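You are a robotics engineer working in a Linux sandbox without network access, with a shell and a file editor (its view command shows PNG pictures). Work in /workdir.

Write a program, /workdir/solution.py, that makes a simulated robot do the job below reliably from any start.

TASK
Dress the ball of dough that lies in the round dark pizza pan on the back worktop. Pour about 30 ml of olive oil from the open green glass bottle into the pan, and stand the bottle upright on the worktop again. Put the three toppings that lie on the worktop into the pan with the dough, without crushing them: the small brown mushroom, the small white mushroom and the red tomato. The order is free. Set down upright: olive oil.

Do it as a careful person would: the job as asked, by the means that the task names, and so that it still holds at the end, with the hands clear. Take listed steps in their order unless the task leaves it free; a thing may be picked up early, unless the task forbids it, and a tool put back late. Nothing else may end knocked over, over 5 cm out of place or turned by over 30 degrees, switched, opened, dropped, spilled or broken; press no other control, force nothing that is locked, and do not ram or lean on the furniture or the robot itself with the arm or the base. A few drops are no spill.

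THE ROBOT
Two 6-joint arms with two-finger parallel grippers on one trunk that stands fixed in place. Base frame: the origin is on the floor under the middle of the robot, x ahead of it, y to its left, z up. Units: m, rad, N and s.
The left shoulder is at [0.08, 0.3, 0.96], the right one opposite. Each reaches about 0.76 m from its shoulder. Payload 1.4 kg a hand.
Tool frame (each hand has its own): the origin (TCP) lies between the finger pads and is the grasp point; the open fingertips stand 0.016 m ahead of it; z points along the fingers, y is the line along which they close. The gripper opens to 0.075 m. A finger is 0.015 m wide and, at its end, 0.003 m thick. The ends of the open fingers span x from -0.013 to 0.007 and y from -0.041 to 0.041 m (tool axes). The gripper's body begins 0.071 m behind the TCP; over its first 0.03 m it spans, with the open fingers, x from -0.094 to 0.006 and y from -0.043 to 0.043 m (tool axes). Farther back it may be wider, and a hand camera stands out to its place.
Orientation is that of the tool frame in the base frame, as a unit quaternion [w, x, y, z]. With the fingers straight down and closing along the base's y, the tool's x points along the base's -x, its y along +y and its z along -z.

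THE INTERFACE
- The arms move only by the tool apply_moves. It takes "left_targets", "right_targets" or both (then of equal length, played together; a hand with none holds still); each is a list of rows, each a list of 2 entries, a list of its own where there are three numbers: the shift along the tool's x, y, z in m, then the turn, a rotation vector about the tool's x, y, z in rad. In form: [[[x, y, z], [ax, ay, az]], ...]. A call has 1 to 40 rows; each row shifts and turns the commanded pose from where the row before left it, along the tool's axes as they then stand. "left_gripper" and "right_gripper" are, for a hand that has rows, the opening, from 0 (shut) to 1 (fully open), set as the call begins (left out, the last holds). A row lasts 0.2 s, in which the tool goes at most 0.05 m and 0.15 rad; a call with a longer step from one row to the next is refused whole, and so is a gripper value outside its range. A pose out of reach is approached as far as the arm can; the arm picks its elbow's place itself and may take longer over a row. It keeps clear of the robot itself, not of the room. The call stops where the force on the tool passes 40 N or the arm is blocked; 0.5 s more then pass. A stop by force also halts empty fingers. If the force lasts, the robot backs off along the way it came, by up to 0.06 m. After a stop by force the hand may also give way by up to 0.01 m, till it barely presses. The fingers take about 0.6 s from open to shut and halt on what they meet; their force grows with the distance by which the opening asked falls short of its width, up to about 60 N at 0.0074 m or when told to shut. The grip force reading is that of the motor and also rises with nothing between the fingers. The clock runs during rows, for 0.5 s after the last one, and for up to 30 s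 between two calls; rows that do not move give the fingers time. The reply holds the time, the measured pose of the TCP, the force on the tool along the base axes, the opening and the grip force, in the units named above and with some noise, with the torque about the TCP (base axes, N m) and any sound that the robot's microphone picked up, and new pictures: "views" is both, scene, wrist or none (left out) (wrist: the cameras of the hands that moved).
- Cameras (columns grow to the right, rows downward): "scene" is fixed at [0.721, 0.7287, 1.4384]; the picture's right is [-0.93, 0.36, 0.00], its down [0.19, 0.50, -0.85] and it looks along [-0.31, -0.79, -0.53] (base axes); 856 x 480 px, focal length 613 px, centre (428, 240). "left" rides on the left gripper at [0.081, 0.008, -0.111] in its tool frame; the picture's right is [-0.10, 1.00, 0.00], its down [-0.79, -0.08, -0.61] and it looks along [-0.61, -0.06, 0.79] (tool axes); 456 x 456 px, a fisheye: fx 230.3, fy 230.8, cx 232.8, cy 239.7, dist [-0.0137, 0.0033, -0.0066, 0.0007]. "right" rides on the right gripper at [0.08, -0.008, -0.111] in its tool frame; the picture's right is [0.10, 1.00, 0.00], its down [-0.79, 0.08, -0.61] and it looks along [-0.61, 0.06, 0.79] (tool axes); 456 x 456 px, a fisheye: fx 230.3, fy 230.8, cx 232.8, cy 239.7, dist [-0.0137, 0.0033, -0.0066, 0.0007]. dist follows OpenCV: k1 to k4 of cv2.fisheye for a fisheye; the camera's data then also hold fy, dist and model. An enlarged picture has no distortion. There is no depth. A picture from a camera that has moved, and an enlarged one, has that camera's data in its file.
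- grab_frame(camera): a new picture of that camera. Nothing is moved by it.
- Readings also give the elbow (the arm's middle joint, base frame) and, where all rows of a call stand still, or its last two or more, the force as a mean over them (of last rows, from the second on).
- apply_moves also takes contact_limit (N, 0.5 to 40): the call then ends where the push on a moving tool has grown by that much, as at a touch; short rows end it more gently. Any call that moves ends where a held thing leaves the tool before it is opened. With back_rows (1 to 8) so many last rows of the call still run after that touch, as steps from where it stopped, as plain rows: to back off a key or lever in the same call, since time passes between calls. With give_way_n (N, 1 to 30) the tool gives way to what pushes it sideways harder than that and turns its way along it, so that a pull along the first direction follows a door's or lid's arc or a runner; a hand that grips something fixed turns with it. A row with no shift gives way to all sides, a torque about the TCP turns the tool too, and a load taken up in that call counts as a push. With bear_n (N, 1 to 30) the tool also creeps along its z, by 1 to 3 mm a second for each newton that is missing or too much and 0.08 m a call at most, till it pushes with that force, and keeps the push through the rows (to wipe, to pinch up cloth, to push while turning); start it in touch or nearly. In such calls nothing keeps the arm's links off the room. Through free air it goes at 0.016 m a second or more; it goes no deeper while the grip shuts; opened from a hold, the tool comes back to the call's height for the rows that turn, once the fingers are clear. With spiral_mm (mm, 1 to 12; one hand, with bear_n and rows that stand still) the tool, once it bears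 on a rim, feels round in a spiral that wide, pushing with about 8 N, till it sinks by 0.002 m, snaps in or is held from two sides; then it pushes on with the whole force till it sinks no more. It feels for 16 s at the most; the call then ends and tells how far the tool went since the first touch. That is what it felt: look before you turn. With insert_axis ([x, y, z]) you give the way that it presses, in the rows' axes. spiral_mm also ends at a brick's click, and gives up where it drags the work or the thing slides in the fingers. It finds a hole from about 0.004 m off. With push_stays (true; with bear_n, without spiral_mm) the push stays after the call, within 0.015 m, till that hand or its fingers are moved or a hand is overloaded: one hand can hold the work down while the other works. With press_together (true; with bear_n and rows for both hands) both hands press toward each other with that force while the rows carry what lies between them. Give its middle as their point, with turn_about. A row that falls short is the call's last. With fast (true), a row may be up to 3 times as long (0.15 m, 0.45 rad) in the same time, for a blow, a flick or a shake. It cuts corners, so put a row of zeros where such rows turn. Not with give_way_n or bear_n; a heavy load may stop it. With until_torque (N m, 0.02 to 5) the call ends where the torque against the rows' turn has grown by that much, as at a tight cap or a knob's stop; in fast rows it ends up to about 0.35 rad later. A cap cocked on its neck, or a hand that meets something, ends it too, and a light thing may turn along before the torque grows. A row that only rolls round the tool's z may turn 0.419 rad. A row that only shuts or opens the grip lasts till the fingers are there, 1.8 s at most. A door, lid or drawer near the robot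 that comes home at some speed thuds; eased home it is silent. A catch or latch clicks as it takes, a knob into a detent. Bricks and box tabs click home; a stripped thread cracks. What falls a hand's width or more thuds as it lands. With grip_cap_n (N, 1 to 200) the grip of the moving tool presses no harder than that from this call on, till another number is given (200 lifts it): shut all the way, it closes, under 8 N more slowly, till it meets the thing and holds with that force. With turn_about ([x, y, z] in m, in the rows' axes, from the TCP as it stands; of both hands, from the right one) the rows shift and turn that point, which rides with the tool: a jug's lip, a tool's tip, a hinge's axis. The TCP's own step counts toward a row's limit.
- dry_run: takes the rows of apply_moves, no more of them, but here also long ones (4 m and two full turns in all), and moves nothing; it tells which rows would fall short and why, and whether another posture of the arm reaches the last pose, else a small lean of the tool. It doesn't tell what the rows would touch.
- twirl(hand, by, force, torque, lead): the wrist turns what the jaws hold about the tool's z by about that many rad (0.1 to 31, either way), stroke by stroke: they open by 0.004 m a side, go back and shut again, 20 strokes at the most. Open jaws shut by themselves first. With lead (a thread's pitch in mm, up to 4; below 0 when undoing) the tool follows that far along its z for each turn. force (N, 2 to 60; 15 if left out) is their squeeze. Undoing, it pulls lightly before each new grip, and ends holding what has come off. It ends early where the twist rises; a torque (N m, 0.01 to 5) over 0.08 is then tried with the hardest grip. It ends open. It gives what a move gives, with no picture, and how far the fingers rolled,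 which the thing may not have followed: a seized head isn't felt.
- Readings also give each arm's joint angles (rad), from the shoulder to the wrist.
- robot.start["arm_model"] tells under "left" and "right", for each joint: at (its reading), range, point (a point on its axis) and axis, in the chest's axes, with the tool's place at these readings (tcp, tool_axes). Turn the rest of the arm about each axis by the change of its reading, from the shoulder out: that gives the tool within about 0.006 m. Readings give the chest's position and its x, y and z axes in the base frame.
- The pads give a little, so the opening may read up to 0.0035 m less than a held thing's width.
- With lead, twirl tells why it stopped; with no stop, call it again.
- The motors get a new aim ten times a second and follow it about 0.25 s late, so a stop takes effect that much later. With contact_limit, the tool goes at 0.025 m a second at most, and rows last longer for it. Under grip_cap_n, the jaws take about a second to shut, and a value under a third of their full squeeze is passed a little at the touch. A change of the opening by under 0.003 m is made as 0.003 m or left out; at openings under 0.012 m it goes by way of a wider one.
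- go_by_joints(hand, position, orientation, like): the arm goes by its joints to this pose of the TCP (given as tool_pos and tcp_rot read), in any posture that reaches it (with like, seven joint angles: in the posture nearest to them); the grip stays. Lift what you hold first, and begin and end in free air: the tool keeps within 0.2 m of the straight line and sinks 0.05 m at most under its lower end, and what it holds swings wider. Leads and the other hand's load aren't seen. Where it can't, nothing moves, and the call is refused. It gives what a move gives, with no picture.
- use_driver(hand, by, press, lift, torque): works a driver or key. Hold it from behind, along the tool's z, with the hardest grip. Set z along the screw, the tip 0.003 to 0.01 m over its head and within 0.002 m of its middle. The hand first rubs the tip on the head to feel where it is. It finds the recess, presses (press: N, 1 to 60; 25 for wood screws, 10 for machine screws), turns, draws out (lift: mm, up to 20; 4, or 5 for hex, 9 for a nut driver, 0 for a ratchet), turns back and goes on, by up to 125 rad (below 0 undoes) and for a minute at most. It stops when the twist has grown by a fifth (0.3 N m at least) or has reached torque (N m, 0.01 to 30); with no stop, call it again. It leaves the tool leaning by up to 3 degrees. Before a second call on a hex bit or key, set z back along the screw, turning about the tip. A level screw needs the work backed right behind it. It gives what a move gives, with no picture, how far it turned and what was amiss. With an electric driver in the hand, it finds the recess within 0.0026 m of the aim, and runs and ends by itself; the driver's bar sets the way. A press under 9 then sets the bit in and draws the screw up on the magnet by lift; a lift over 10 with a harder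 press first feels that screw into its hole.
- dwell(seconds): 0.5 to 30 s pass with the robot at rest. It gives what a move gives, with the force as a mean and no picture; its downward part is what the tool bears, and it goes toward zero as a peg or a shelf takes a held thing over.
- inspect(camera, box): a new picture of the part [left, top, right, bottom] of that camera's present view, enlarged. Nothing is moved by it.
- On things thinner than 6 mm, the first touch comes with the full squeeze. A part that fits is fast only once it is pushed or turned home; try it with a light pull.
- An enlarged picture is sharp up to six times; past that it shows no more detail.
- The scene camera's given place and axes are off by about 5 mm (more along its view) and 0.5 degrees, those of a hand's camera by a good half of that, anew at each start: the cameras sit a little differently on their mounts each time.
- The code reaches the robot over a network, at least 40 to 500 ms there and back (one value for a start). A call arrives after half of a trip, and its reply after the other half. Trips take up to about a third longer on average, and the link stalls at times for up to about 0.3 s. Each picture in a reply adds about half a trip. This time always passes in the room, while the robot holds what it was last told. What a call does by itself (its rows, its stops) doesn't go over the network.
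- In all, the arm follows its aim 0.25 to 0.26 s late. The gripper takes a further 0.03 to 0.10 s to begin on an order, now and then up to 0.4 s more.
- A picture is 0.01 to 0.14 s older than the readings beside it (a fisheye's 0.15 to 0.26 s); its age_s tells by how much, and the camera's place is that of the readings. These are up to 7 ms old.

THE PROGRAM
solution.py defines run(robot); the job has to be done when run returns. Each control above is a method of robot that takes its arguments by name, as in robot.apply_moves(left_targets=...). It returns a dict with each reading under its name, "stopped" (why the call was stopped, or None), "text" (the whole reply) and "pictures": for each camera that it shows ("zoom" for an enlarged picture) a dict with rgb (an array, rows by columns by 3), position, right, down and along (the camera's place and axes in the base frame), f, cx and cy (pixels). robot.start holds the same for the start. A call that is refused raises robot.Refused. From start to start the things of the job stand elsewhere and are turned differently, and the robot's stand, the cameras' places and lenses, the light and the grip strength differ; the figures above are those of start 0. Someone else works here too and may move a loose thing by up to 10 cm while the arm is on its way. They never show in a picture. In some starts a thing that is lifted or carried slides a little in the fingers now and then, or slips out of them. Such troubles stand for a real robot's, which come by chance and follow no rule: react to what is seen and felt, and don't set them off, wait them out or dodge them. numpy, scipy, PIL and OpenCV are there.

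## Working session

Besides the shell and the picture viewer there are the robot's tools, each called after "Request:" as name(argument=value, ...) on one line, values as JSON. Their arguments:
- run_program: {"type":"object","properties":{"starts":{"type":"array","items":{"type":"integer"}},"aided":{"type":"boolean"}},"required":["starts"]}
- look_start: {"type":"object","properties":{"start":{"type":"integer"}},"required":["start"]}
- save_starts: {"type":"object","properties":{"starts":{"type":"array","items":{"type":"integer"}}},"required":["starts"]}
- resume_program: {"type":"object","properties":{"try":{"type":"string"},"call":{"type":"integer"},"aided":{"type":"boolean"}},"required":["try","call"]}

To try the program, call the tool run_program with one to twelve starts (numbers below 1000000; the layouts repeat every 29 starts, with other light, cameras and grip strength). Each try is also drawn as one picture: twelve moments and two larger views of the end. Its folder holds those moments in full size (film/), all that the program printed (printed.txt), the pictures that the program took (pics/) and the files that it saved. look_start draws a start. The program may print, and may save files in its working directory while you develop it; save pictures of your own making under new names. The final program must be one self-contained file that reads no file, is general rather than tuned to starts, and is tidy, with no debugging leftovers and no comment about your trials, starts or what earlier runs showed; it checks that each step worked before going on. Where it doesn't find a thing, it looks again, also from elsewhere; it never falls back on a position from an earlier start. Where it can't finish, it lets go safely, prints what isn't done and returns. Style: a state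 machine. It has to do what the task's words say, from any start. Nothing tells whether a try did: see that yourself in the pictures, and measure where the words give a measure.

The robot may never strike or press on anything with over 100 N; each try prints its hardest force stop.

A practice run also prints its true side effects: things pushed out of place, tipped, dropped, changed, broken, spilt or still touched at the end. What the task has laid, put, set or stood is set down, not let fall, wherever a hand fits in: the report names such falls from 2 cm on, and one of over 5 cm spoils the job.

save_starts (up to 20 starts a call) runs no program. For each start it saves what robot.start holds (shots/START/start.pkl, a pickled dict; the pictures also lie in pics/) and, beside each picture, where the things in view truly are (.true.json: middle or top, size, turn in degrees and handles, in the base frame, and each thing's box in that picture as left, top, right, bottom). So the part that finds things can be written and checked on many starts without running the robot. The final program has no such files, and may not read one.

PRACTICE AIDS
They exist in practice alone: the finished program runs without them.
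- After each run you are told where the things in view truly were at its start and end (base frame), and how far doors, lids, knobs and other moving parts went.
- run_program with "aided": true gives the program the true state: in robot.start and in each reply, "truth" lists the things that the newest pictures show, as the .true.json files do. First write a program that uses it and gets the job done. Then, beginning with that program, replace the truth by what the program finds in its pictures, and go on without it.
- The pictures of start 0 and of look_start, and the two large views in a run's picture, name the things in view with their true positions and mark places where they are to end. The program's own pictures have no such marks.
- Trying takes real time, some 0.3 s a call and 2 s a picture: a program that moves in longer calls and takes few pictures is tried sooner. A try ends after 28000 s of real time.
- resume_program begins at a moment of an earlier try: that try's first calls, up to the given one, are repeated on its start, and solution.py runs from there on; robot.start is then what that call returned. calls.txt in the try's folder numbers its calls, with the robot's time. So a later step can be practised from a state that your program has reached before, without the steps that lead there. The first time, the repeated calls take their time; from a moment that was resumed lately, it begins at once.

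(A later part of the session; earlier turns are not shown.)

```bash
cd /workdir && cat src/e_job.py
```

```text
# ------------------------------------------------------------------ the robot

STILL = [[0.0, 0.0, 0.0], [0.0, 0.0, 0.0]]


class Body:
    """Moves the arms and takes pictures."""

    def __init__(self, robot):
        self.robot = robot
        self.arms = Arm("left", robot.start), Arm("right", robot.start)
        self.world = Map(self.arms)
        self.time = 0.0

    def note(self, reply):
        self.time = reply["time_s"]
        for arm in self.arms:
            arm.read(reply)

    def play(self, arm, rows, **options):
        for first in range(0, len(rows), 40):
            try:
                reply = self.robot.apply_moves(**{arm.name + "_targets": rows[first:first + 40]}, **options)
            except self.robot.Refused as refusal:
                arm.restart()
                raise Trouble(f"a move was refused: {refusal}")
            self.note(reply)
            if reply["stopped"] or "out of reach" in reply["text"]:
                arm.restart()
                raise Trouble(reply["stopped"] or f"the {arm.name} hand fell short")

    def move(self, arm, path, speed=1.0, load=None, trim=None):
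        load, trim = arm.load if load is None else load, arm.trim if trim is None else trim
        self.play(arm, arm.rows(path, speed, load, trim) + [STILL])

    def straight(self, arm, pose, **options):
        """Moves the tool to a pose near by in a straight line."""
        start = arm.pose(arm.q)[0]
        path = arm.follow([((start + pose[0]) / 2, pose[1]), pose], arm.q, SLACK)
        if path is None:
            raise Trouble(f"the {arm.name} hand cannot get there")
        self.move(arm, path, **options)

    def travel(self, arm, goal, **options):
        self.move(arm, plan_route(self.world, arm, goal), trim=np.zeros(6), **options)

    def travel_to(self, arm, pose, **options):
        goal = arm.solve(*pose, slack=SLACK)
        if goal is None:
            raise Trouble(f"the {arm.name} hand cannot get there")
        self.travel(arm, goal, **options)

    def go_home(self, *arms):
        for arm in arms:
            if abs(arm.q - arm.home).max() > 0.15:
                self.travel(arm, arm.home)

    def withdraw(self, arm, distance):
        """Draws the open hand back along its fingers, as far as it can up to distance."""
        pose = arm.pose(arm.q)
        for way in np.arange(distance, 0.02, -0.015):
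            path = arm.follow([backed(*pose, way / 2), backed(*pose, way)], arm.q, SLACK)
            if path is not None:
                return self.move(arm, path, speed=0.5)

    def settle(self, arm, tolerance, tries=3):
        """Makes up for what the soft joints fall short by."""
        for _ in range(tries):
            self.come_to_rest(arm)
            (p0, r0), (p1, r1) = arm.pose(), arm.pose(arm.q)
            if max(np.linalg.norm(p1 - p0), 0.1 * np.linalg.norm(turn_vector(r0.T @ r1))) < tolerance:
                return
            self.move(arm, [arm.q], trim=arm.trim + np.clip(0.7 * (arm.aim - arm.reading), -0.03, 0.03))

    def fingers(self, arm, width, force=200, rows=3):
        self.play(arm, [STILL] * rows, grip_cap_n=force, **{arm.name + "_gripper": float(min(width / OPENING, 1))})

    def wait(self, seconds):
        self.note(self.robot.dwell(seconds=seconds))

    def come_to_rest(self, arm):
        for _ in range(4):
            before = arm.reading
            self.wait(0.5)
            if abs(arm.reading - before).max() < 0.004:
                return

    def picture(self, arm):
        """A picture from an arm's camera, or without an arm from the scene camera."""
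        if not arm:
            return Picture(self.robot.grab_frame(camera="scene")["pictures"]["scene"])
        self.come_to_rest(arm)
        picture = Picture(self.robot.grab_frame(camera=arm.name)["pictures"][arm.name])
        picture.correct(*arm.correction(arm.offset))
        return picture

    def look(self, arm):
        """A new picture, with which the map is updated, and the round things that it shows."""
        picture = self.picture(arm)
        return picture, self.world.absorb({arm: picture})

    def enlarged(self, arm, box):
        picture = Picture(self.robot.inspect(camera=arm.name, box=box)["pictures"]["zoom"])
        picture.correct(*arm.correction(arm.offset))
        return picture


# ------------------------------------------------------------------ the state machine

# (x, y outward, z, yaw outward, pitch) of further places to look from, high over everything
LOOKOUTS = [(0.38, 0.14, 1.11, rad(10), rad(50)), (0.48, 0.20, 1.11, rad(-15), rad(53)),
            (0.38, 0.38, 1.11, rad(-20), rad(50))]


class Job:
    """Each state is a method that does one step, checks it and returns the next state."""
    TRIES, TROUBLES, STEPS = 6, 25, 300

    def __init__(self, robot):
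        self.body = Body(robot)
        self.world = self.body.world
        self.pourer, self.watcher = self.body.arms
        self.arm = self.target = None
        self.tries = dict.fromkeys(["bottle", *TOPPINGS], 0)
        self.setbacks = 0  # troubles since the thing in the hand was taken
        self.missing, self.checked = {*THINGS, "pan"}, False
        self.oil, self.oil_done = 0.0, False
        self.stand = None  # where the bottle belongs

    def run(self):
        state, troubles = self.raise_hands, 0
        for _ in range(self.STEPS):
            try:
                state = state()
            except (Trouble, ValueError, self.body.robot.Refused) as trouble:
                print(f"{state.__name__}: {trouble}")
                troubles += 1
                holding = any(arm.holds for arm in self.body.arms)
                state = self.recover if troubles < self.TROUBLES or holding else None
            if state is None:
                break
        self.report()

    # ---- looking and choosing

    def raise_hands(self):
        for arm in self.body.arms:
            self.body.move(arm, arm.rise(arm.q, max(1.12 - arm.pose()[0][2], 0.01)) + [arm.home], speed=0.8)
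        return self.survey

    def survey(self):
        """Finds everything afresh, with the hands at home."""
        body, world = self.body, self.world
        body.go_home(*body.arms)
        pictures = {arm: body.picture(arm) for arm in (*body.arms, None)}
        self.missing = {*THINGS, "pan"}
        self.take_stock(pictures)
        world.posts = [post for post in find_brown_posts(pictures.values())
                       if all(np.linalg.norm(post - world.place(name)) > 0.045 for name in world.known)]
        if self.missing or any(self.tries.get(name, 0) > 2 for name in world.lost):
            return self.search
        world.lost.clear()
        return self.choose

    def take_stock(self, pictures):
        world = self.world
        self.missing -= world.absorb(pictures)
        for arm, picture in pictures.items():
            if world.absorb_bottle(arm, picture):
                self.missing.discard("bottle")
        if "dough" not in self.missing and world.absorb_pan(pictures.values()):
            self.missing.discard("pan")

    def search(self):
        """Looks from elsewhere for what is missing."""
        body, world = self.body, self.world
        world.lose(*self.missing)
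        for x, y, z, yaw, pitch in LOOKOUTS:
            for arm in body.arms:
                body.travel_to(arm, (np.array([x, y * arm.side, z]), attitude(yaw * arm.side, pitch)))
                self.take_stock({arm: body.picture(arm), None: body.picture(None)})
                body.go_home(arm)
            if not self.missing:
                break
        world.lost &= self.missing
        return self.choose

    def undone(self):
        in_pan = [name for name in self.world.known if self.world.in_pan(self.world.place(name))]
        return ["bottle"] * (not self.oil_done or "bottle" in in_pan) + [name for name in TOPPINGS if name not in in_pan]

    def choose(self):
        """Picks the next thing to handle; when none is left, everything is looked over once more."""
        for name in self.undone():
            if self.tries[name] < self.TRIES and not self.missing & {name, "pan"}:
                self.target, self.checked = name, False
                self.tries[name] += 1
                return self.watch_pan if name == "bottle" else self.take_topping
        if self.checked:
            return None
        self.checked = True
        return self.survey

    def approach(self, arm, grasp_pose, find):
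        """Brings the open hand to the target in stages, looking at each; False if the target has been moved."""
        body, world = self.body, self.world
        self.arm, self.setbacks, planned = arm, 0, world.place(self.target)
        body.travel_to(arm, backed(*grasp_pose(), STANDOFFS[0]))
        for standoff in STANDOFFS[1:] + (None,):
            if not find() and standoff is not None:
                world.lose(self.target)
                raise Trouble(f"the {label(self.target)} is not where it was")
            if np.linalg.norm(world.place(self.target) - planned) > 0.025:
                body.withdraw(arm, 0.05)
                return False
            if standoff is not None or np.linalg.norm(grasp_pose()[0] - arm.pose()[0]) > 0.004:
                body.straight(arm, backed(*grasp_pose(), standoff or 0.0), speed=0.5)
                body.settle(arm, 0.003)
        return True

    # ---- the oil

    def watch_pan(self):
        """Brings the free hand's camera to where it sees the oil land."""
        body, world, arm = self.body, self.world, self.watcher
        self.spot = plan_pour_spot(world, self.pourer)
        views = [(-arm.side * rad(yaw), rad(elevation), distance) for elevation in (48, 42)
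                 for distance in (0.36, 0.32) for yaw in (68, 56, 80, 44)]
        body.travel(arm, plan_view(world, arm, at_height(self.spot, PAN_FLOOR), views))
        return self.carry_bottle if self.pourer.holds else self.sight_bottle

    def sees_bottle(self):
        return self.world.absorb_bottle(self.pourer, self.body.look(self.pourer)[0])

    def sight_bottle(self):
        """Looks at the bottle from close by, but from a height at which the hand cannot touch it."""
        world, arm = self.world, self.pourer
        rotation = attitude(bearing(world.middle("bottle") - arm.shoulder), rad(48))
        self.body.travel_to(arm, backed(at_height(world.place("bottle"), WORKTOP + 0.15), rotation, 0.125))
        self.sees_bottle()
        return self.take_bottle

    def take_bottle(self):
        body, world, arm = self.body, self.world, self.pourer
        rotation, height = plan_bottle_grasp(world, arm)
        if not self.approach(arm, lambda: bottle_grasp_pose(world, rotation, height), self.sees_bottle):
            return self.choose
        body.fingers(arm, 0, rows=5)
        if not 0.054 < arm.width < 0.066:
            raise Trouble("the fingers did not close on the bottle")
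        position, rotation = arm.pose()
        foot, self.tilts = world.middle("bottle") - BOTTLE_MIDDLE * UP, []
        if self.stand is None:
            self.stand, self.stand_yaw, self.stand_trim = foot, bearing(rotation[:, 2]), arm.trim
        self.hold_bottle((foot - position) @ rotation * [1, 0, 1], UP @ rotation)
        body.straight(arm, (position + 0.012 * UP, rotation), speed=0.25, load=BOTTLE_WEIGHT)
        body.straight(arm, lifted(position, rotation, 0.07), speed=0.3, trim=np.zeros(6))
        body.settle(arm, 0.012, tries=2)
        self.check_bottle()
        return self.stand_bottle if self.oil_done else self.carry_bottle

    def hold_bottle(self, foot, axis):
        """Notes how the bottle sits in the tool frame."""
        arm, self.foot, self.axis = self.pourer, foot, axis
        heights = np.array([0.018, 0.05, 0.08, 0.11, 0.135, 0.165, 0.187])
        balls = np.c_[foot + heights[:, None] * axis, np.interp(heights, *BOTTLE.T) + 0.002]
        arm.holds, arm.grip, arm.mass_at = "bottle", gripping(arm.width, balls), foot + BOTTLE_MASS_HEIGHT * axis
        self.least_width = arm.width - 0.006

    def check_bottle(self):
        """Makes sure that the bottle is still held, and follows it if it has slid."""
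        arm = self.pourer
        picture, _ = self.body.look(arm)
        if arm.width < self.least_width:
            raise Trouble("the bottle has slipped")
        position, rotation = arm.pose()
        foot, axis, quality = measure_bottle(picture, position + rotation @ self.foot, rotation @ self.axis,
                                             0.008, 0.05, up_to=0.085)
        foot, axis = (foot - position) @ rotation, axis @ rotation
        self.measured = foot, axis, quality
        if quality > 0.5 and np.linalg.norm(foot - self.foot) > 0.007:
            self.hold_bottle(foot, axis)

    def tilt(self, q):
        return np.arccos(np.clip((self.pourer.pose(q)[1] @ self.axis)[2], -1, 1))

    def pan_in_place(self):
        """Looks whether the pan still stands where the pour was aimed."""
        picture, seen = self.body.look(self.watcher)
        if "dough" not in seen:
            raise Trouble("the pan is not in sight")
        floor = at_height(self.world.pan, PAN_FLOOR) + PAN_RADIUS * heading(np.linspace(0, 2 * np.pi, 24))
        pixels = np.clip(picture.project(floor), 0, picture.size - 1)
        self.box = [int(n) for n in (*pixels.min(0), *pixels.max(0))]
        return np.linalg.norm(plan_pour_spot(self.world, self.pourer) - self.spot) < 0.015

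    def carry_bottle(self):
        """Takes the bottle over the pan and tips it as far as is sure to bring no oil."""
        body, world, arm = self.body, self.world, self.pourer
        if not self.pan_in_place():
            return self.watch_pan
        body.travel(arm, plan_pour(world, arm, self.spot, self.foot, self.axis)[0], speed=0.5)
        body.settle(arm, 0.008)
        self.check_bottle()
        if not self.pan_in_place():
            return self.watch_pan
        self.tilts = plan_pour(world, arm, self.spot, self.foot, self.axis)
        body.move(arm, [q for q in self.tilts if self.tilt(q) < DRY_TILT], speed=0.6)
        body.settle(arm, 0.008)
        if not self.pan_in_place():
            raise Trouble("the pan has been moved")
        return self.start_flow

    def measure_oil(self):
        view = self.body.enlarged(self.watcher, self.box)
        if self.pourer.width < self.least_width:
            raise Trouble("the bottle has slipped")
        self.oil = self.puddle.volume(view)
        return view

    def start_flow(self):
        """Tips the bottle in small steps until oil runs into the pan."""
        body, arm, dry = self.body, self.pourer, self.oil < 0.2
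        views = [body.enlarged(self.watcher, self.box)] * 2
        before = 0.0 if dry else self.puddle.volume(views[0]) + 0.3
        for q in self.tilts:
            if self.tilt(q) >= DRY_TILT:
                if dry:
                    self.puddle = Puddle(self.world.pan, self.spot, views[-2])
                body.move(arm, [q])
                views.append(self.measure_oil())
                if self.oil > before + 0.2:
                    return self.dose
        self.tries["bottle"] = self.TRIES
        raise Trouble("no oil came")

    def roll(self, angle):
        """Tips the bottle farther, or back, by the last joint alone."""
        arm = self.pourer
        q = arm.q - arm.side * angle * np.eye(6)[5]
        if abs(q[5] - arm.offset[5]) > arm.limits[1, 5] or self.tilt(q) > rad(105):
            raise Trouble("the bottle cannot be tipped any farther")
        self.body.move(arm, [q])

    def dose(self):
        """Keeps a thin stream going, stops short, lets the puddle spread, and tops it up if need be."""
        body = self.body
        for _ in range(4):
            rate = 0.5
            while self.oil + 1.5 + 3.5 * rate < OIL_WANTED:
                before, began = self.oil, body.time
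                self.roll(rad(0.25) if rate < np.clip((OIL_WANTED - self.oil) / 10, 0.45, 1.2) else 0.0)
                self.measure_oil()
                rate = max(self.oil - before, 0) / (body.time - began)
            self.roll(rad(-7))
            body.wait(8)
            self.measure_oil()
            if self.oil > OIL_WANTED - 3.3:
                break
            self.roll(rad(7))
        return self.right_bottle

    def right_bottle(self):
        """Rights the bottle over the pan, the way it was tipped."""
        arm = self.pourer
        self.oil_done = self.oil > 0.8 * OIL_WANTED
        path = [q for q in self.tilts[::-1] if self.tilt(q) < self.tilt(arm.q) - rad(4)]
        if path:
            self.body.move(arm, path, speed=0.6)
        self.tilts = []
        self.check_bottle()
        return self.stand_bottle

    def stand_bottle(self):
        """Carries the bottle back and sets it down where it stood, or beside that place if it is taken."""
        body, world, arm = self.body, self.world, self.pourer

        def pose_at(foot):
            rotation = attitude(self.stand_yaw, np.arctan2(-self.axis[2], -self.axis[0]))
            return foot - rotation @ self.foot, rotation

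        for _ in range(3):
            stand = plan_stand(world, arm, self.stand, pose_at)
            body.travel_to(arm, lifted(*pose_at(stand), 0.06), speed=0.5)
            body.settle(arm, 0.006)
            self.check_bottle()
            if np.linalg.norm(plan_stand(world, arm, stand, pose_at) - stand) < 0.01:
                break
        body.straight(arm, pose_at(stand + 0.015 * UP), speed=0.4)
        body.settle(arm, 0.004)
        body.straight(arm, pose_at(stand - 0.002 * UP), speed=0.2, load=0.0, trim=self.stand_trim)
        self.stand = stand
        return self.release_bottle

    def release_bottle(self):
        body, world, arm = self.body, self.world, self.pourer
        arm.holds, arm.grip = None, FINGERS
        world.put("bottle", self.stand, 0.01)
        body.fingers(arm, arm.width + 0.006)
        body.fingers(arm, OPENING)
        body.withdraw(arm, STANDOFFS[0])
        if not self.sees_bottle():
            world.lose("bottle")
            return self.survey
        body.go_home(*body.arms)
        return self.choose

    # ---- the toppings

    def take_topping(self):
        body, world, name = self.body, self.world, self.target
        arm, rotation = plan_topping_grasp(world, name)
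        body.go_home(body.arms[arm is body.arms[0]])
        if not self.approach(arm, lambda: topping_grasp_pose(world, name, rotation), lambda: name in body.look(arm)[1]):
            return self.choose
        body.fingers(arm, 0, force=SOFT_GRIP, rows=7)
        if not ROUND[name].radius < arm.width < 0.071:
            raise Trouble(f"the fingers did not close on the {label(name)}")
        position, rotation = arm.pose()
        self.origin, self.grasp_axes, self.least_width = world.middle(name), rotation, 0.5 * arm.width
        self.hold_topping((self.origin - position) @ rotation)
        body.straight(arm, lifted(position, rotation), speed=0.4, trim=np.zeros(6))
        body.settle(arm, 0.012, tries=2)
        self.check_topping()
        return self.place_topping

    def hold_topping(self, held):
        """Notes where the topping's middle sits in the tool frame."""
        arm, self.held = self.arm, held * [1, 0, 1]
        arm.holds, arm.grip = self.target, gripping(arm.width, np.r_[self.held, ROUND[self.target].radius])

    def check_topping(self):
        """Makes sure that the topping is still held, and follows it if it has slid."""
        arm, thing = self.arm, self.world.looks(self.target)
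        picture, _ = self.body.look(arm)
        if arm.width < self.least_width:
            raise Trouble(f"the {thing.label} has slipped")
        position, rotation = arm.pose()
        view = position + rotation @ self.held - picture.position
        sighting = measure_round(picture, thing, unit(view), thing.radius / np.linalg.norm(view), held=True)
        self.measured = None
        if sighting is not None:
            # the fingers cover its sides, so only its direction counts, not its size
            held = (picture.position + picture.axes @ unit(sighting.offset) * np.linalg.norm(view) - position) @ rotation
            self.measured = held
            if 0.003 < np.linalg.norm(held - self.held) < 0.025:
                self.hold_topping(held)

    def place_topping(self):
        """Carries the topping to a free spot beside the dough and sets it down there."""
        body, world, arm, name = self.body, self.world, self.arm, self.target
        pitch = np.arcsin(-self.grasp_axes[2, 2])
        spots = [(plan_spot(world, arm, name, pitch + lean, self.held), lean) for lean in rad([0, -7, 7, -14, 14])]
        spot = best_of([(spot[0] - 0.04 * abs(lean), spot[1]) for spot, lean in spots if spot])
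        if spot is None:
            raise Trouble("there is no room in the pan")
        (position, rotation), pan = spot[1], world.pan
        middle = position + rotation @ self.held
        body.travel_to(arm, lifted(position, rotation), speed=0.6)
        self.check_topping()
        if np.linalg.norm(world.pan - pan) > 0.02:
            return self.place_topping
        return self.set_down(middle + at_height(world.pan - pan, 0.0), rotation)

    def return_topping(self):
        """Puts a topping that cannot be brought into the pan back where it lay."""
        self.body.travel_to(self.arm, lifted(self.origin - self.grasp_axes @ self.held, self.grasp_axes), speed=0.5)
        return self.set_down(self.origin, self.grasp_axes)

    def set_down(self, middle, rotation):
        body, arm = self.body, self.arm
        body.straight(arm, (middle + 0.014 * UP - rotation @ self.held, rotation), speed=0.4)
        body.settle(arm, 0.003)
        self.check_topping()
        body.straight(arm, (middle + 0.001 * UP - rotation @ self.held, rotation), speed=0.3)
        body.settle(arm, 0.004, tries=2)
        arm.holds, arm.grip = None, gripping(arm.width + 0.014)
        self.world.put(self.target, middle, 0.01)
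        body.fingers(arm, arm.width + 0.014, force=SOFT_GRIP, rows=4)
        body.withdraw(arm, 0.08)
        body.fingers(arm, OPENING, rows=1)
        arm.grip = FINGERS
        return self.choose if self.target in body.look(arm)[1] else self.survey

    # ---- when something has gone wrong

    def recover(self):
        """Sets down what is still held, frees the hand, and has everything looked at again."""
        body, arm = self.body, self.arm
        if arm is None:
            return self.survey
        body.come_to_rest(arm)
        self.setbacks += 1
        position, rotation = arm.pose()
        if arm.holds and self.setbacks < 5:
            if arm.holds != "bottle" and arm.width > self.least_width:
                return self.place_topping if self.setbacks < 3 else self.return_topping
            if arm.holds == "bottle" and arm.width > self.least_width:
                return self.right_bottle
            if arm.holds == "bottle" and arm.width > 0.02 and position[2] > WORKTOP + BOTTLE_HEIGHT:
                self.hold_bottle(-0.18 * self.axis, self.axis)  # it hangs by its neck
                return self.right_bottle
        if arm.holds:
            self.world.lose(arm.holds)
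            self.world.put(arm.holds, position, 0.03)
        arm.holds, arm.grip, arm.load, self.arm = None, FINGERS, 0.0, None
        body.fingers(arm, OPENING)
        body.withdraw(arm, STANDOFFS[0])
        return self.survey

    def report(self):
        faults = [f"the {label(name)} is not in the pan" for name in self.undone() if name != "bottle"]
        faults += ["the bottle stands in the pan"] * (self.oil_done and "bottle" in self.undone())
        faults += [f"only about {self.oil:.0f} ml of oil is poured"] * (not self.oil_done)
        faults += [f"the {label(name)} was not seen in order at the end" for name in sorted(self.missing)]
        print("Not done: " + "; ".join(faults) if faults else f"Done, with about {self.oil:.0f} ml of oil.")


def run(robot):
    Job(robot).run()
```

```bash
cd /workdir && cat dev/hook.py dev/x2.py dev/x3.py dev/lev2.py dev/calls.py dev/mp.py dev/show.py tools/build.sh
```

```text
# ================= development hook (not part of the final program)
import pickle, time as _time, traceback
np.set_printoptions(precision=4, suppress=True, linewidth=200)
def _truth(r):
    T={}
    for t in r.get('truth',[]):
        n=t['name']
        if n=='mushroom': n='mush'+str(sum(k.startswith('mush') for k in T))
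        n={'dough ball':'dough','olive oil bottle':'bottle','pizza pan':'pan','pepper mill':'mill'}.get(n,n)
        if 'centre' in t and (n in('dough','bottle','pan','mill','tomato') or n.startswith('mush')): T[n]=t
    return T
class _Rec:
    def __init__(s,robot):
        s.r=robot;s.start=robot.start;s.Refused=robot.Refused;s.log=[('start',{},robot.start,{})];s.job=None;s.state=''
    def __getattr__(s,name):
        def f(**kw):
            r=getattr(s.r,name)(**kw);j=s.job
            note=dict(state=s.state,target=j.target,x=j.world.state.copy(),known=set(j.world.known),fallen=set(j.world.fallen),pan=j.world.pan,
                      arms={a.name:(a.aim,a.trim,a.commanded,a.load,a.holds) for a in j.body.arms},measured=getattr(j,'measured',None),held=getattr(j,'held',None),foot=getattr(j,'foot',None),axis=getattr(j,'axis',None),spot=getattr(j,'spot',None),oil=j.oil,posts=list(j.world.posts))
            s.log.append((name,kw,r,note));return r
        return f
def _dev(robot):
    rec=_Rec(robot);job=Job(rec);rec.job=job
    for n in ('raise_hands survey search right_bottle return_topping choose watch_pan sight_bottle take_bottle carry_bottle start_flow dose stand_bottle release_bottle take_topping place_topping recover').split():
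        if not hasattr(job,n): continue
        def wrap(fn,n=n):
            def g():
                rec.state=n;return fn()
            g.__name__=n;return g
        setattr(job,n,wrap(getattr(job,n)))
    return rec,job
def run(robot):
    rec,job=_dev(robot)
    if 'DEV' in globals(): DEV(rec,job)
    try: job.run()
    finally: pickle.dump(rec.log,open('log.pkl','wb'))
def DEV(rec,job):
    body=job.body;chk=job.check_bottle;rel=job.release_bottle
    def zoom_bottle():
        a=job.pourer;p=rec.log[-1][2]['pictures'].get('left')
        if p is None: return
        p=Picture(p);p.correct(*a.correction(a.offset));pos,rot=a.pose()
        if a.holds: foot,axis=pos+rot@job.foot,rot@job.axis
        else: foot,axis=at_height(job.world.place('bottle'),WORKTOP),UP
        px=np.clip(p.project(bottle_outline(p.position,foot-.008*axis,axis,.10)[0]),12,443)
        rec.inspect(camera='left',box=[int(v) for v in (*(px.min(0)-10),*(px.max(0)+10))])
    def check():
        chk()
        if rec.state in('carry_bottle','right_bottle'): zoom_bottle()
    job.check_bottle=check
    ab=job.world.absorb_bottle;cnt={'take_bottle':0}
    def absorb(arm,pic):
        ok=ab(arm,pic)
        if rec.state=='release_bottle' or rec.state=='take_bottle' and np.linalg.norm(arm.pose()[0][:2]-job.world.place('bottle'))>.06:
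            zoom_bottle()
            if rec.state=='release_bottle' and hasattr(job,'box'): rec.inspect(camera='right',box=job.box)
        return ok
    job.world.absorb_bottle=absorb
def DEV(rec,job):
    """toppings only, each let go once in mid carry"""
    body=job.body;job.oil_done=True;play=body.play;done=set()
    def play2(arm,rows,**o):
        if rec.state=='place_topping' and job.target not in done and len(rows)>8:
            done.add(job.target);k=int(len(rows)*{'white':.3,'tomato':.3,'brown':.35}[job.target])
            play(arm,rows[:k]);play(arm,rows[k:k+2],grip_cap_n=200,**{arm.name+'_gripper':1.0});body.fingers(arm,0);arm.restart();raise Trouble('test drop')
        play(arm,rows,**o)
    body.play=play2
from lev import *
def zviews(run):
    L=pickle.load(open(f'runs/{run}/log.pkl','rb'));arms=Arm('left',L[0][2]),Arm('right',L[0][2]);out=[]
    for i,(n,kw,r,note) in enumerate(L[1:-1],1):
        if 'left_joint angles' in r:
            for a in arms:a.read(r)
        if n=='inspect' and kw['camera']=='left':
            x=note['x'];p=Picture(r['pictures']['zoom']);p.correct(*arms[0].correction(x[:6]))
            pos,rot=arms[0].pose(arms[0].reading+x[:6])
            if note['arms']['left'][4]: f,a,q=measure_bottle(p,pos+rot@note['foot'],rot@note['axis'],.006,.04,up_to=.085)
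            else: f,a,q=measure_bottle(p,at_height(x[24:26],WORKTOP),UP,.004,.01,up_to=.1)
            out.append((i,note['state'],p,f,a,q))
    return out
if __name__=='__main__':
    rows=[]
    for run in sys.argv[1:]:
        V=zviews(run);ims=[]
        pick=[[v for v in V if v[1]==s] for s in('take_bottle','release_bottle','carry_bottle','right_bottle')]
        for i,st,p,f,a,q in [x[-1] for x in pick]:
            im=rect(p,f,a,z0=-.005,z1=.09);cv2.putText(im,f'{run[9:]}:{i} {st[:5]} {q:.2f} t{np.degrees(np.arccos(a[2])):.1f}',(30,12),0,.45,(255,255,255));ims.append(im)
        rows.append(np.hstack(ims))
    if len(rows)%2: rows.append(0*rows[0])
    cv2.imwrite('view/a.png',np.vstack([np.hstack(rows[k:k+2]) for k in range(0,len(rows),2)]))
import sys,pickle,numpy as np
np.set_printoptions(precision=3,suppress=True,linewidth=200)
L=pickle.load(open(f'runs/{sys.argv[1]}/log.pkl','rb'));lo,hi=int(sys.argv[2]),int(sys.argv[3]);h=sys.argv[4] if len(sys.argv)>4 else 'left'
for i,(n,kw,r,note) in enumerate(L):
    if not lo<=i<=hi or i==0: continue
    k={a:(len(b) if a.endswith('targets') else b) for a,b in kw.items()}
    s=f"{i} {note['state'][:8]} {n} {k}"
    if h+'_width' in r: s+=f" t{r['time_s']:.1f} p{np.array(r[h+'_tool_pos'])} w{r[h+'_width']*1e3:.1f} g{r[h+'_gripper_force']} F{np.array(r[h+'_wrist_force'])}"
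    if r.get('stopped'): s+=' STOP '+r['stopped'][:60]
    T=[t for t in r.get('truth',[]) if t['name'] in sys.argv[5:]]
    for t in T: s+=f" | {np.array(t['centre'])} tilt {t.get('tilt')}"
    print(s)
import sys,pickle,numpy as np
np.set_printoptions(precision=0,suppress=True,linewidth=250)
L=pickle.load(open(f'runs/{sys.argv[1]}/log.pkl','rb'));prev=None
for i,(n,kw,r,note) in enumerate(L[1:-1],1):
    if n=='grab_frame':
        x=L[i+1][3]['x'][12:].reshape(5,3)*1e3
        T=[(np.array(t['centre'])*1e3,t.get('tilt')) for t in r.get('truth',[]) if t['name'] in('mushroom','tomato','olive oil bottle')]
        if prev is None or abs(x-prev).max()>12 or len(sys.argv)>2: print(i,note['state'][:7],note['target'],kw['camera'][0],'tom',x[1],'wh',x[2],'br',x[3],'bot',x[4][:2],'| true',*[f'{c}{t}' for c,t in T])
        prev=x
from data import *
def show(run,idx,out='view/a.png',scale=1.0,cols=4):
    st,F=frames(run);ims=[]
    for f in F:
        if f['i'] not in idx: continue
        p=Picture(f['data']);a=Arm(f['h'],st);a.reading=f['q'];x=f['note']['x'];p.correct(*a.correction(x[:6] if f['h']=='left' else x[6:12]))
        if len(x)==22: x=np.r_[x[:12],np.c_[x[12:].reshape(5,2),np.zeros(5)].ravel()]
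        im=(255*(p.rgb[...,::-1]/255)**.75).astype(np.uint8).copy();im=cv2.resize(im,None,fx=scale,fy=scale);w=Map((Arm('left',st),Arm('right',st)));w.state=x;w.pan_from_dough=np.zeros(2)
        w.fallen=f['note'].get('fallen',set(FALLEN))
        for n in ROUND:
            cv2.drawMarker(im,tuple((scale*p.project(w.middle(n))).astype(int)),(255,255,0),0,8)
            for s in find_round(p,w.looks(n),w.middle(n)):
                pt=s.point(p);d=np.linalg.norm(s.offset);way=unit(pt-p.position);lv=unit(np.cross(way,UP));pl=np.array([lv,flatness(ROUND[n],way)*np.cross(way,lv)])
                ring=p.project(p.position+way+np.tan(np.arcsin(ROUND[n].radius/d))*heading(np.linspace(0,6.3,24))[:,:2]@pl)
                for u in ring: cv2.circle(im,tuple((scale*(u+.5)).astype(int)),1,(0,255,0),-1)
                cv2.putText(im,f'{n[0]}{s.quality:.2f}',tuple((scale*ring[6*list(ROUND).index(n)]).astype(int)),0,.4,(0,255,255))
                if '-v' in sys.argv: print(f['i'],n,f'{s.quality:.2f}',pt*1e3,f['T'][n]*1e3)
        cv2.putText(im,f"{f['i']} {f['state']} age{f['data'].get('age_s')}",(3,14),0,.5,(0,255,255));ims.append(im)
    while len(ims)%cols and len(ims)>cols: ims.append(0*ims[0])
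    cv2.imwrite(out,np.vstack([np.hstack(ims[k:k+cols]) for k in range(0,len(ims),cols)]))
if __name__=='__main__': show(sys.argv[1],[int(a) for a in sys.argv[2:] if a[0]!='-'])
#!/bin/sh
# build.sh [extra dev files]: without arguments the clean program
cd /workdir; cat src/a_head.py src/b_vision.py src/c_arm.py src/d_map.py src/e_job.py > dev/main.py
cat dev/main.py "$@" > solution.py
```

```bash
cd /workdir && python dev/mp.py 019_start110; cat runs/019_start110/printed.txt; python dev/lev2.py 019_start104 019_start106 019_start108 019_start110 019_start112 019_start114; cp view/a.png view/l1.png; python dev/lev2.py 019_start121 019_start122 019_start127 019_start133; cp view/a.png view/l2.png; for s in 104 106 108 110 112 114 121 122 127 133; do echo $s $(tail -1 runs/019_start$s/printed.txt); done
```

```text
4 survey None l tom [0. 0. 0.] wh [0. 0. 0.] br [0. 0. 0.] bot [0. 0.] | true [532. 287. 919.]0 [403. 246. 842.]0 [ 437. -344.  842.]0 [ 582. -337.  846.]0
7 survey None s tom [ 580. -342.    0.] wh [ 433. -348.    0.] br [401. 247.   0.] bot [533. 288.] | true [532. 287. 919.]0 [403. 246. 842.]0 [ 437. -344.  842.]0 [ 582. -337.  846.]0
11 sight_b bottle l tom [ 583. -341.    0.] wh [ 436. -348.    0.] br [400. 246.   0.] bot [532. 288.] | true [532. 287. 919.]0 [403. 246. 842.]0 [ 437. -344.  842.]0 [ 582. -337.  846.]0
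205 place_t white r tom [ 584. -342.    0.] wh [464. -95.  -4.] br [399. 244.   0.] bot [531. 281.] | true [532. 283. 919.]0 [403. 246. 842.]0 [468. -97. 843.]44 [ 582. -337.  846.]0
239 place_t tomato r tom [416. -10.   0.] wh [463. -98.  -5.] br [397. 245.   0.] bot [530. 281.] | true [532. 283. 919.]0 [403. 246. 842.]0 [468. -97. 843.]44 [422. -12. 850.]0
274 place_t brown l tom [415. -11.   0.] wh [ 461. -100.   -0.] br [467.  84.   0.] bot [530. 281.] | true [532. 283. 919.]0 [476.  82. 846.]0 [468. -97. 843.]44 [422. -12. 850.]0
take_topping: the fingers did not close on the white mushroom
take_topping: the white mushroom is not where it was
Done, with about 30 ml of oil.
104 Done, with about 30 ml of oil.
106 Done, with about 28 ml of oil.
108 Done, with about 29 ml of oil.
110 Done, with about 30 ml of oil.
112 Done, with about 33 ml of oil.
114 Done, with about 29 ml of oil.
121 Done, with about 30 ml of oil.
122 Done, with about 31 ml of oil.
127 Done, with about 30 ml of oil.
133 Done, with about 29 ml of oil.
```

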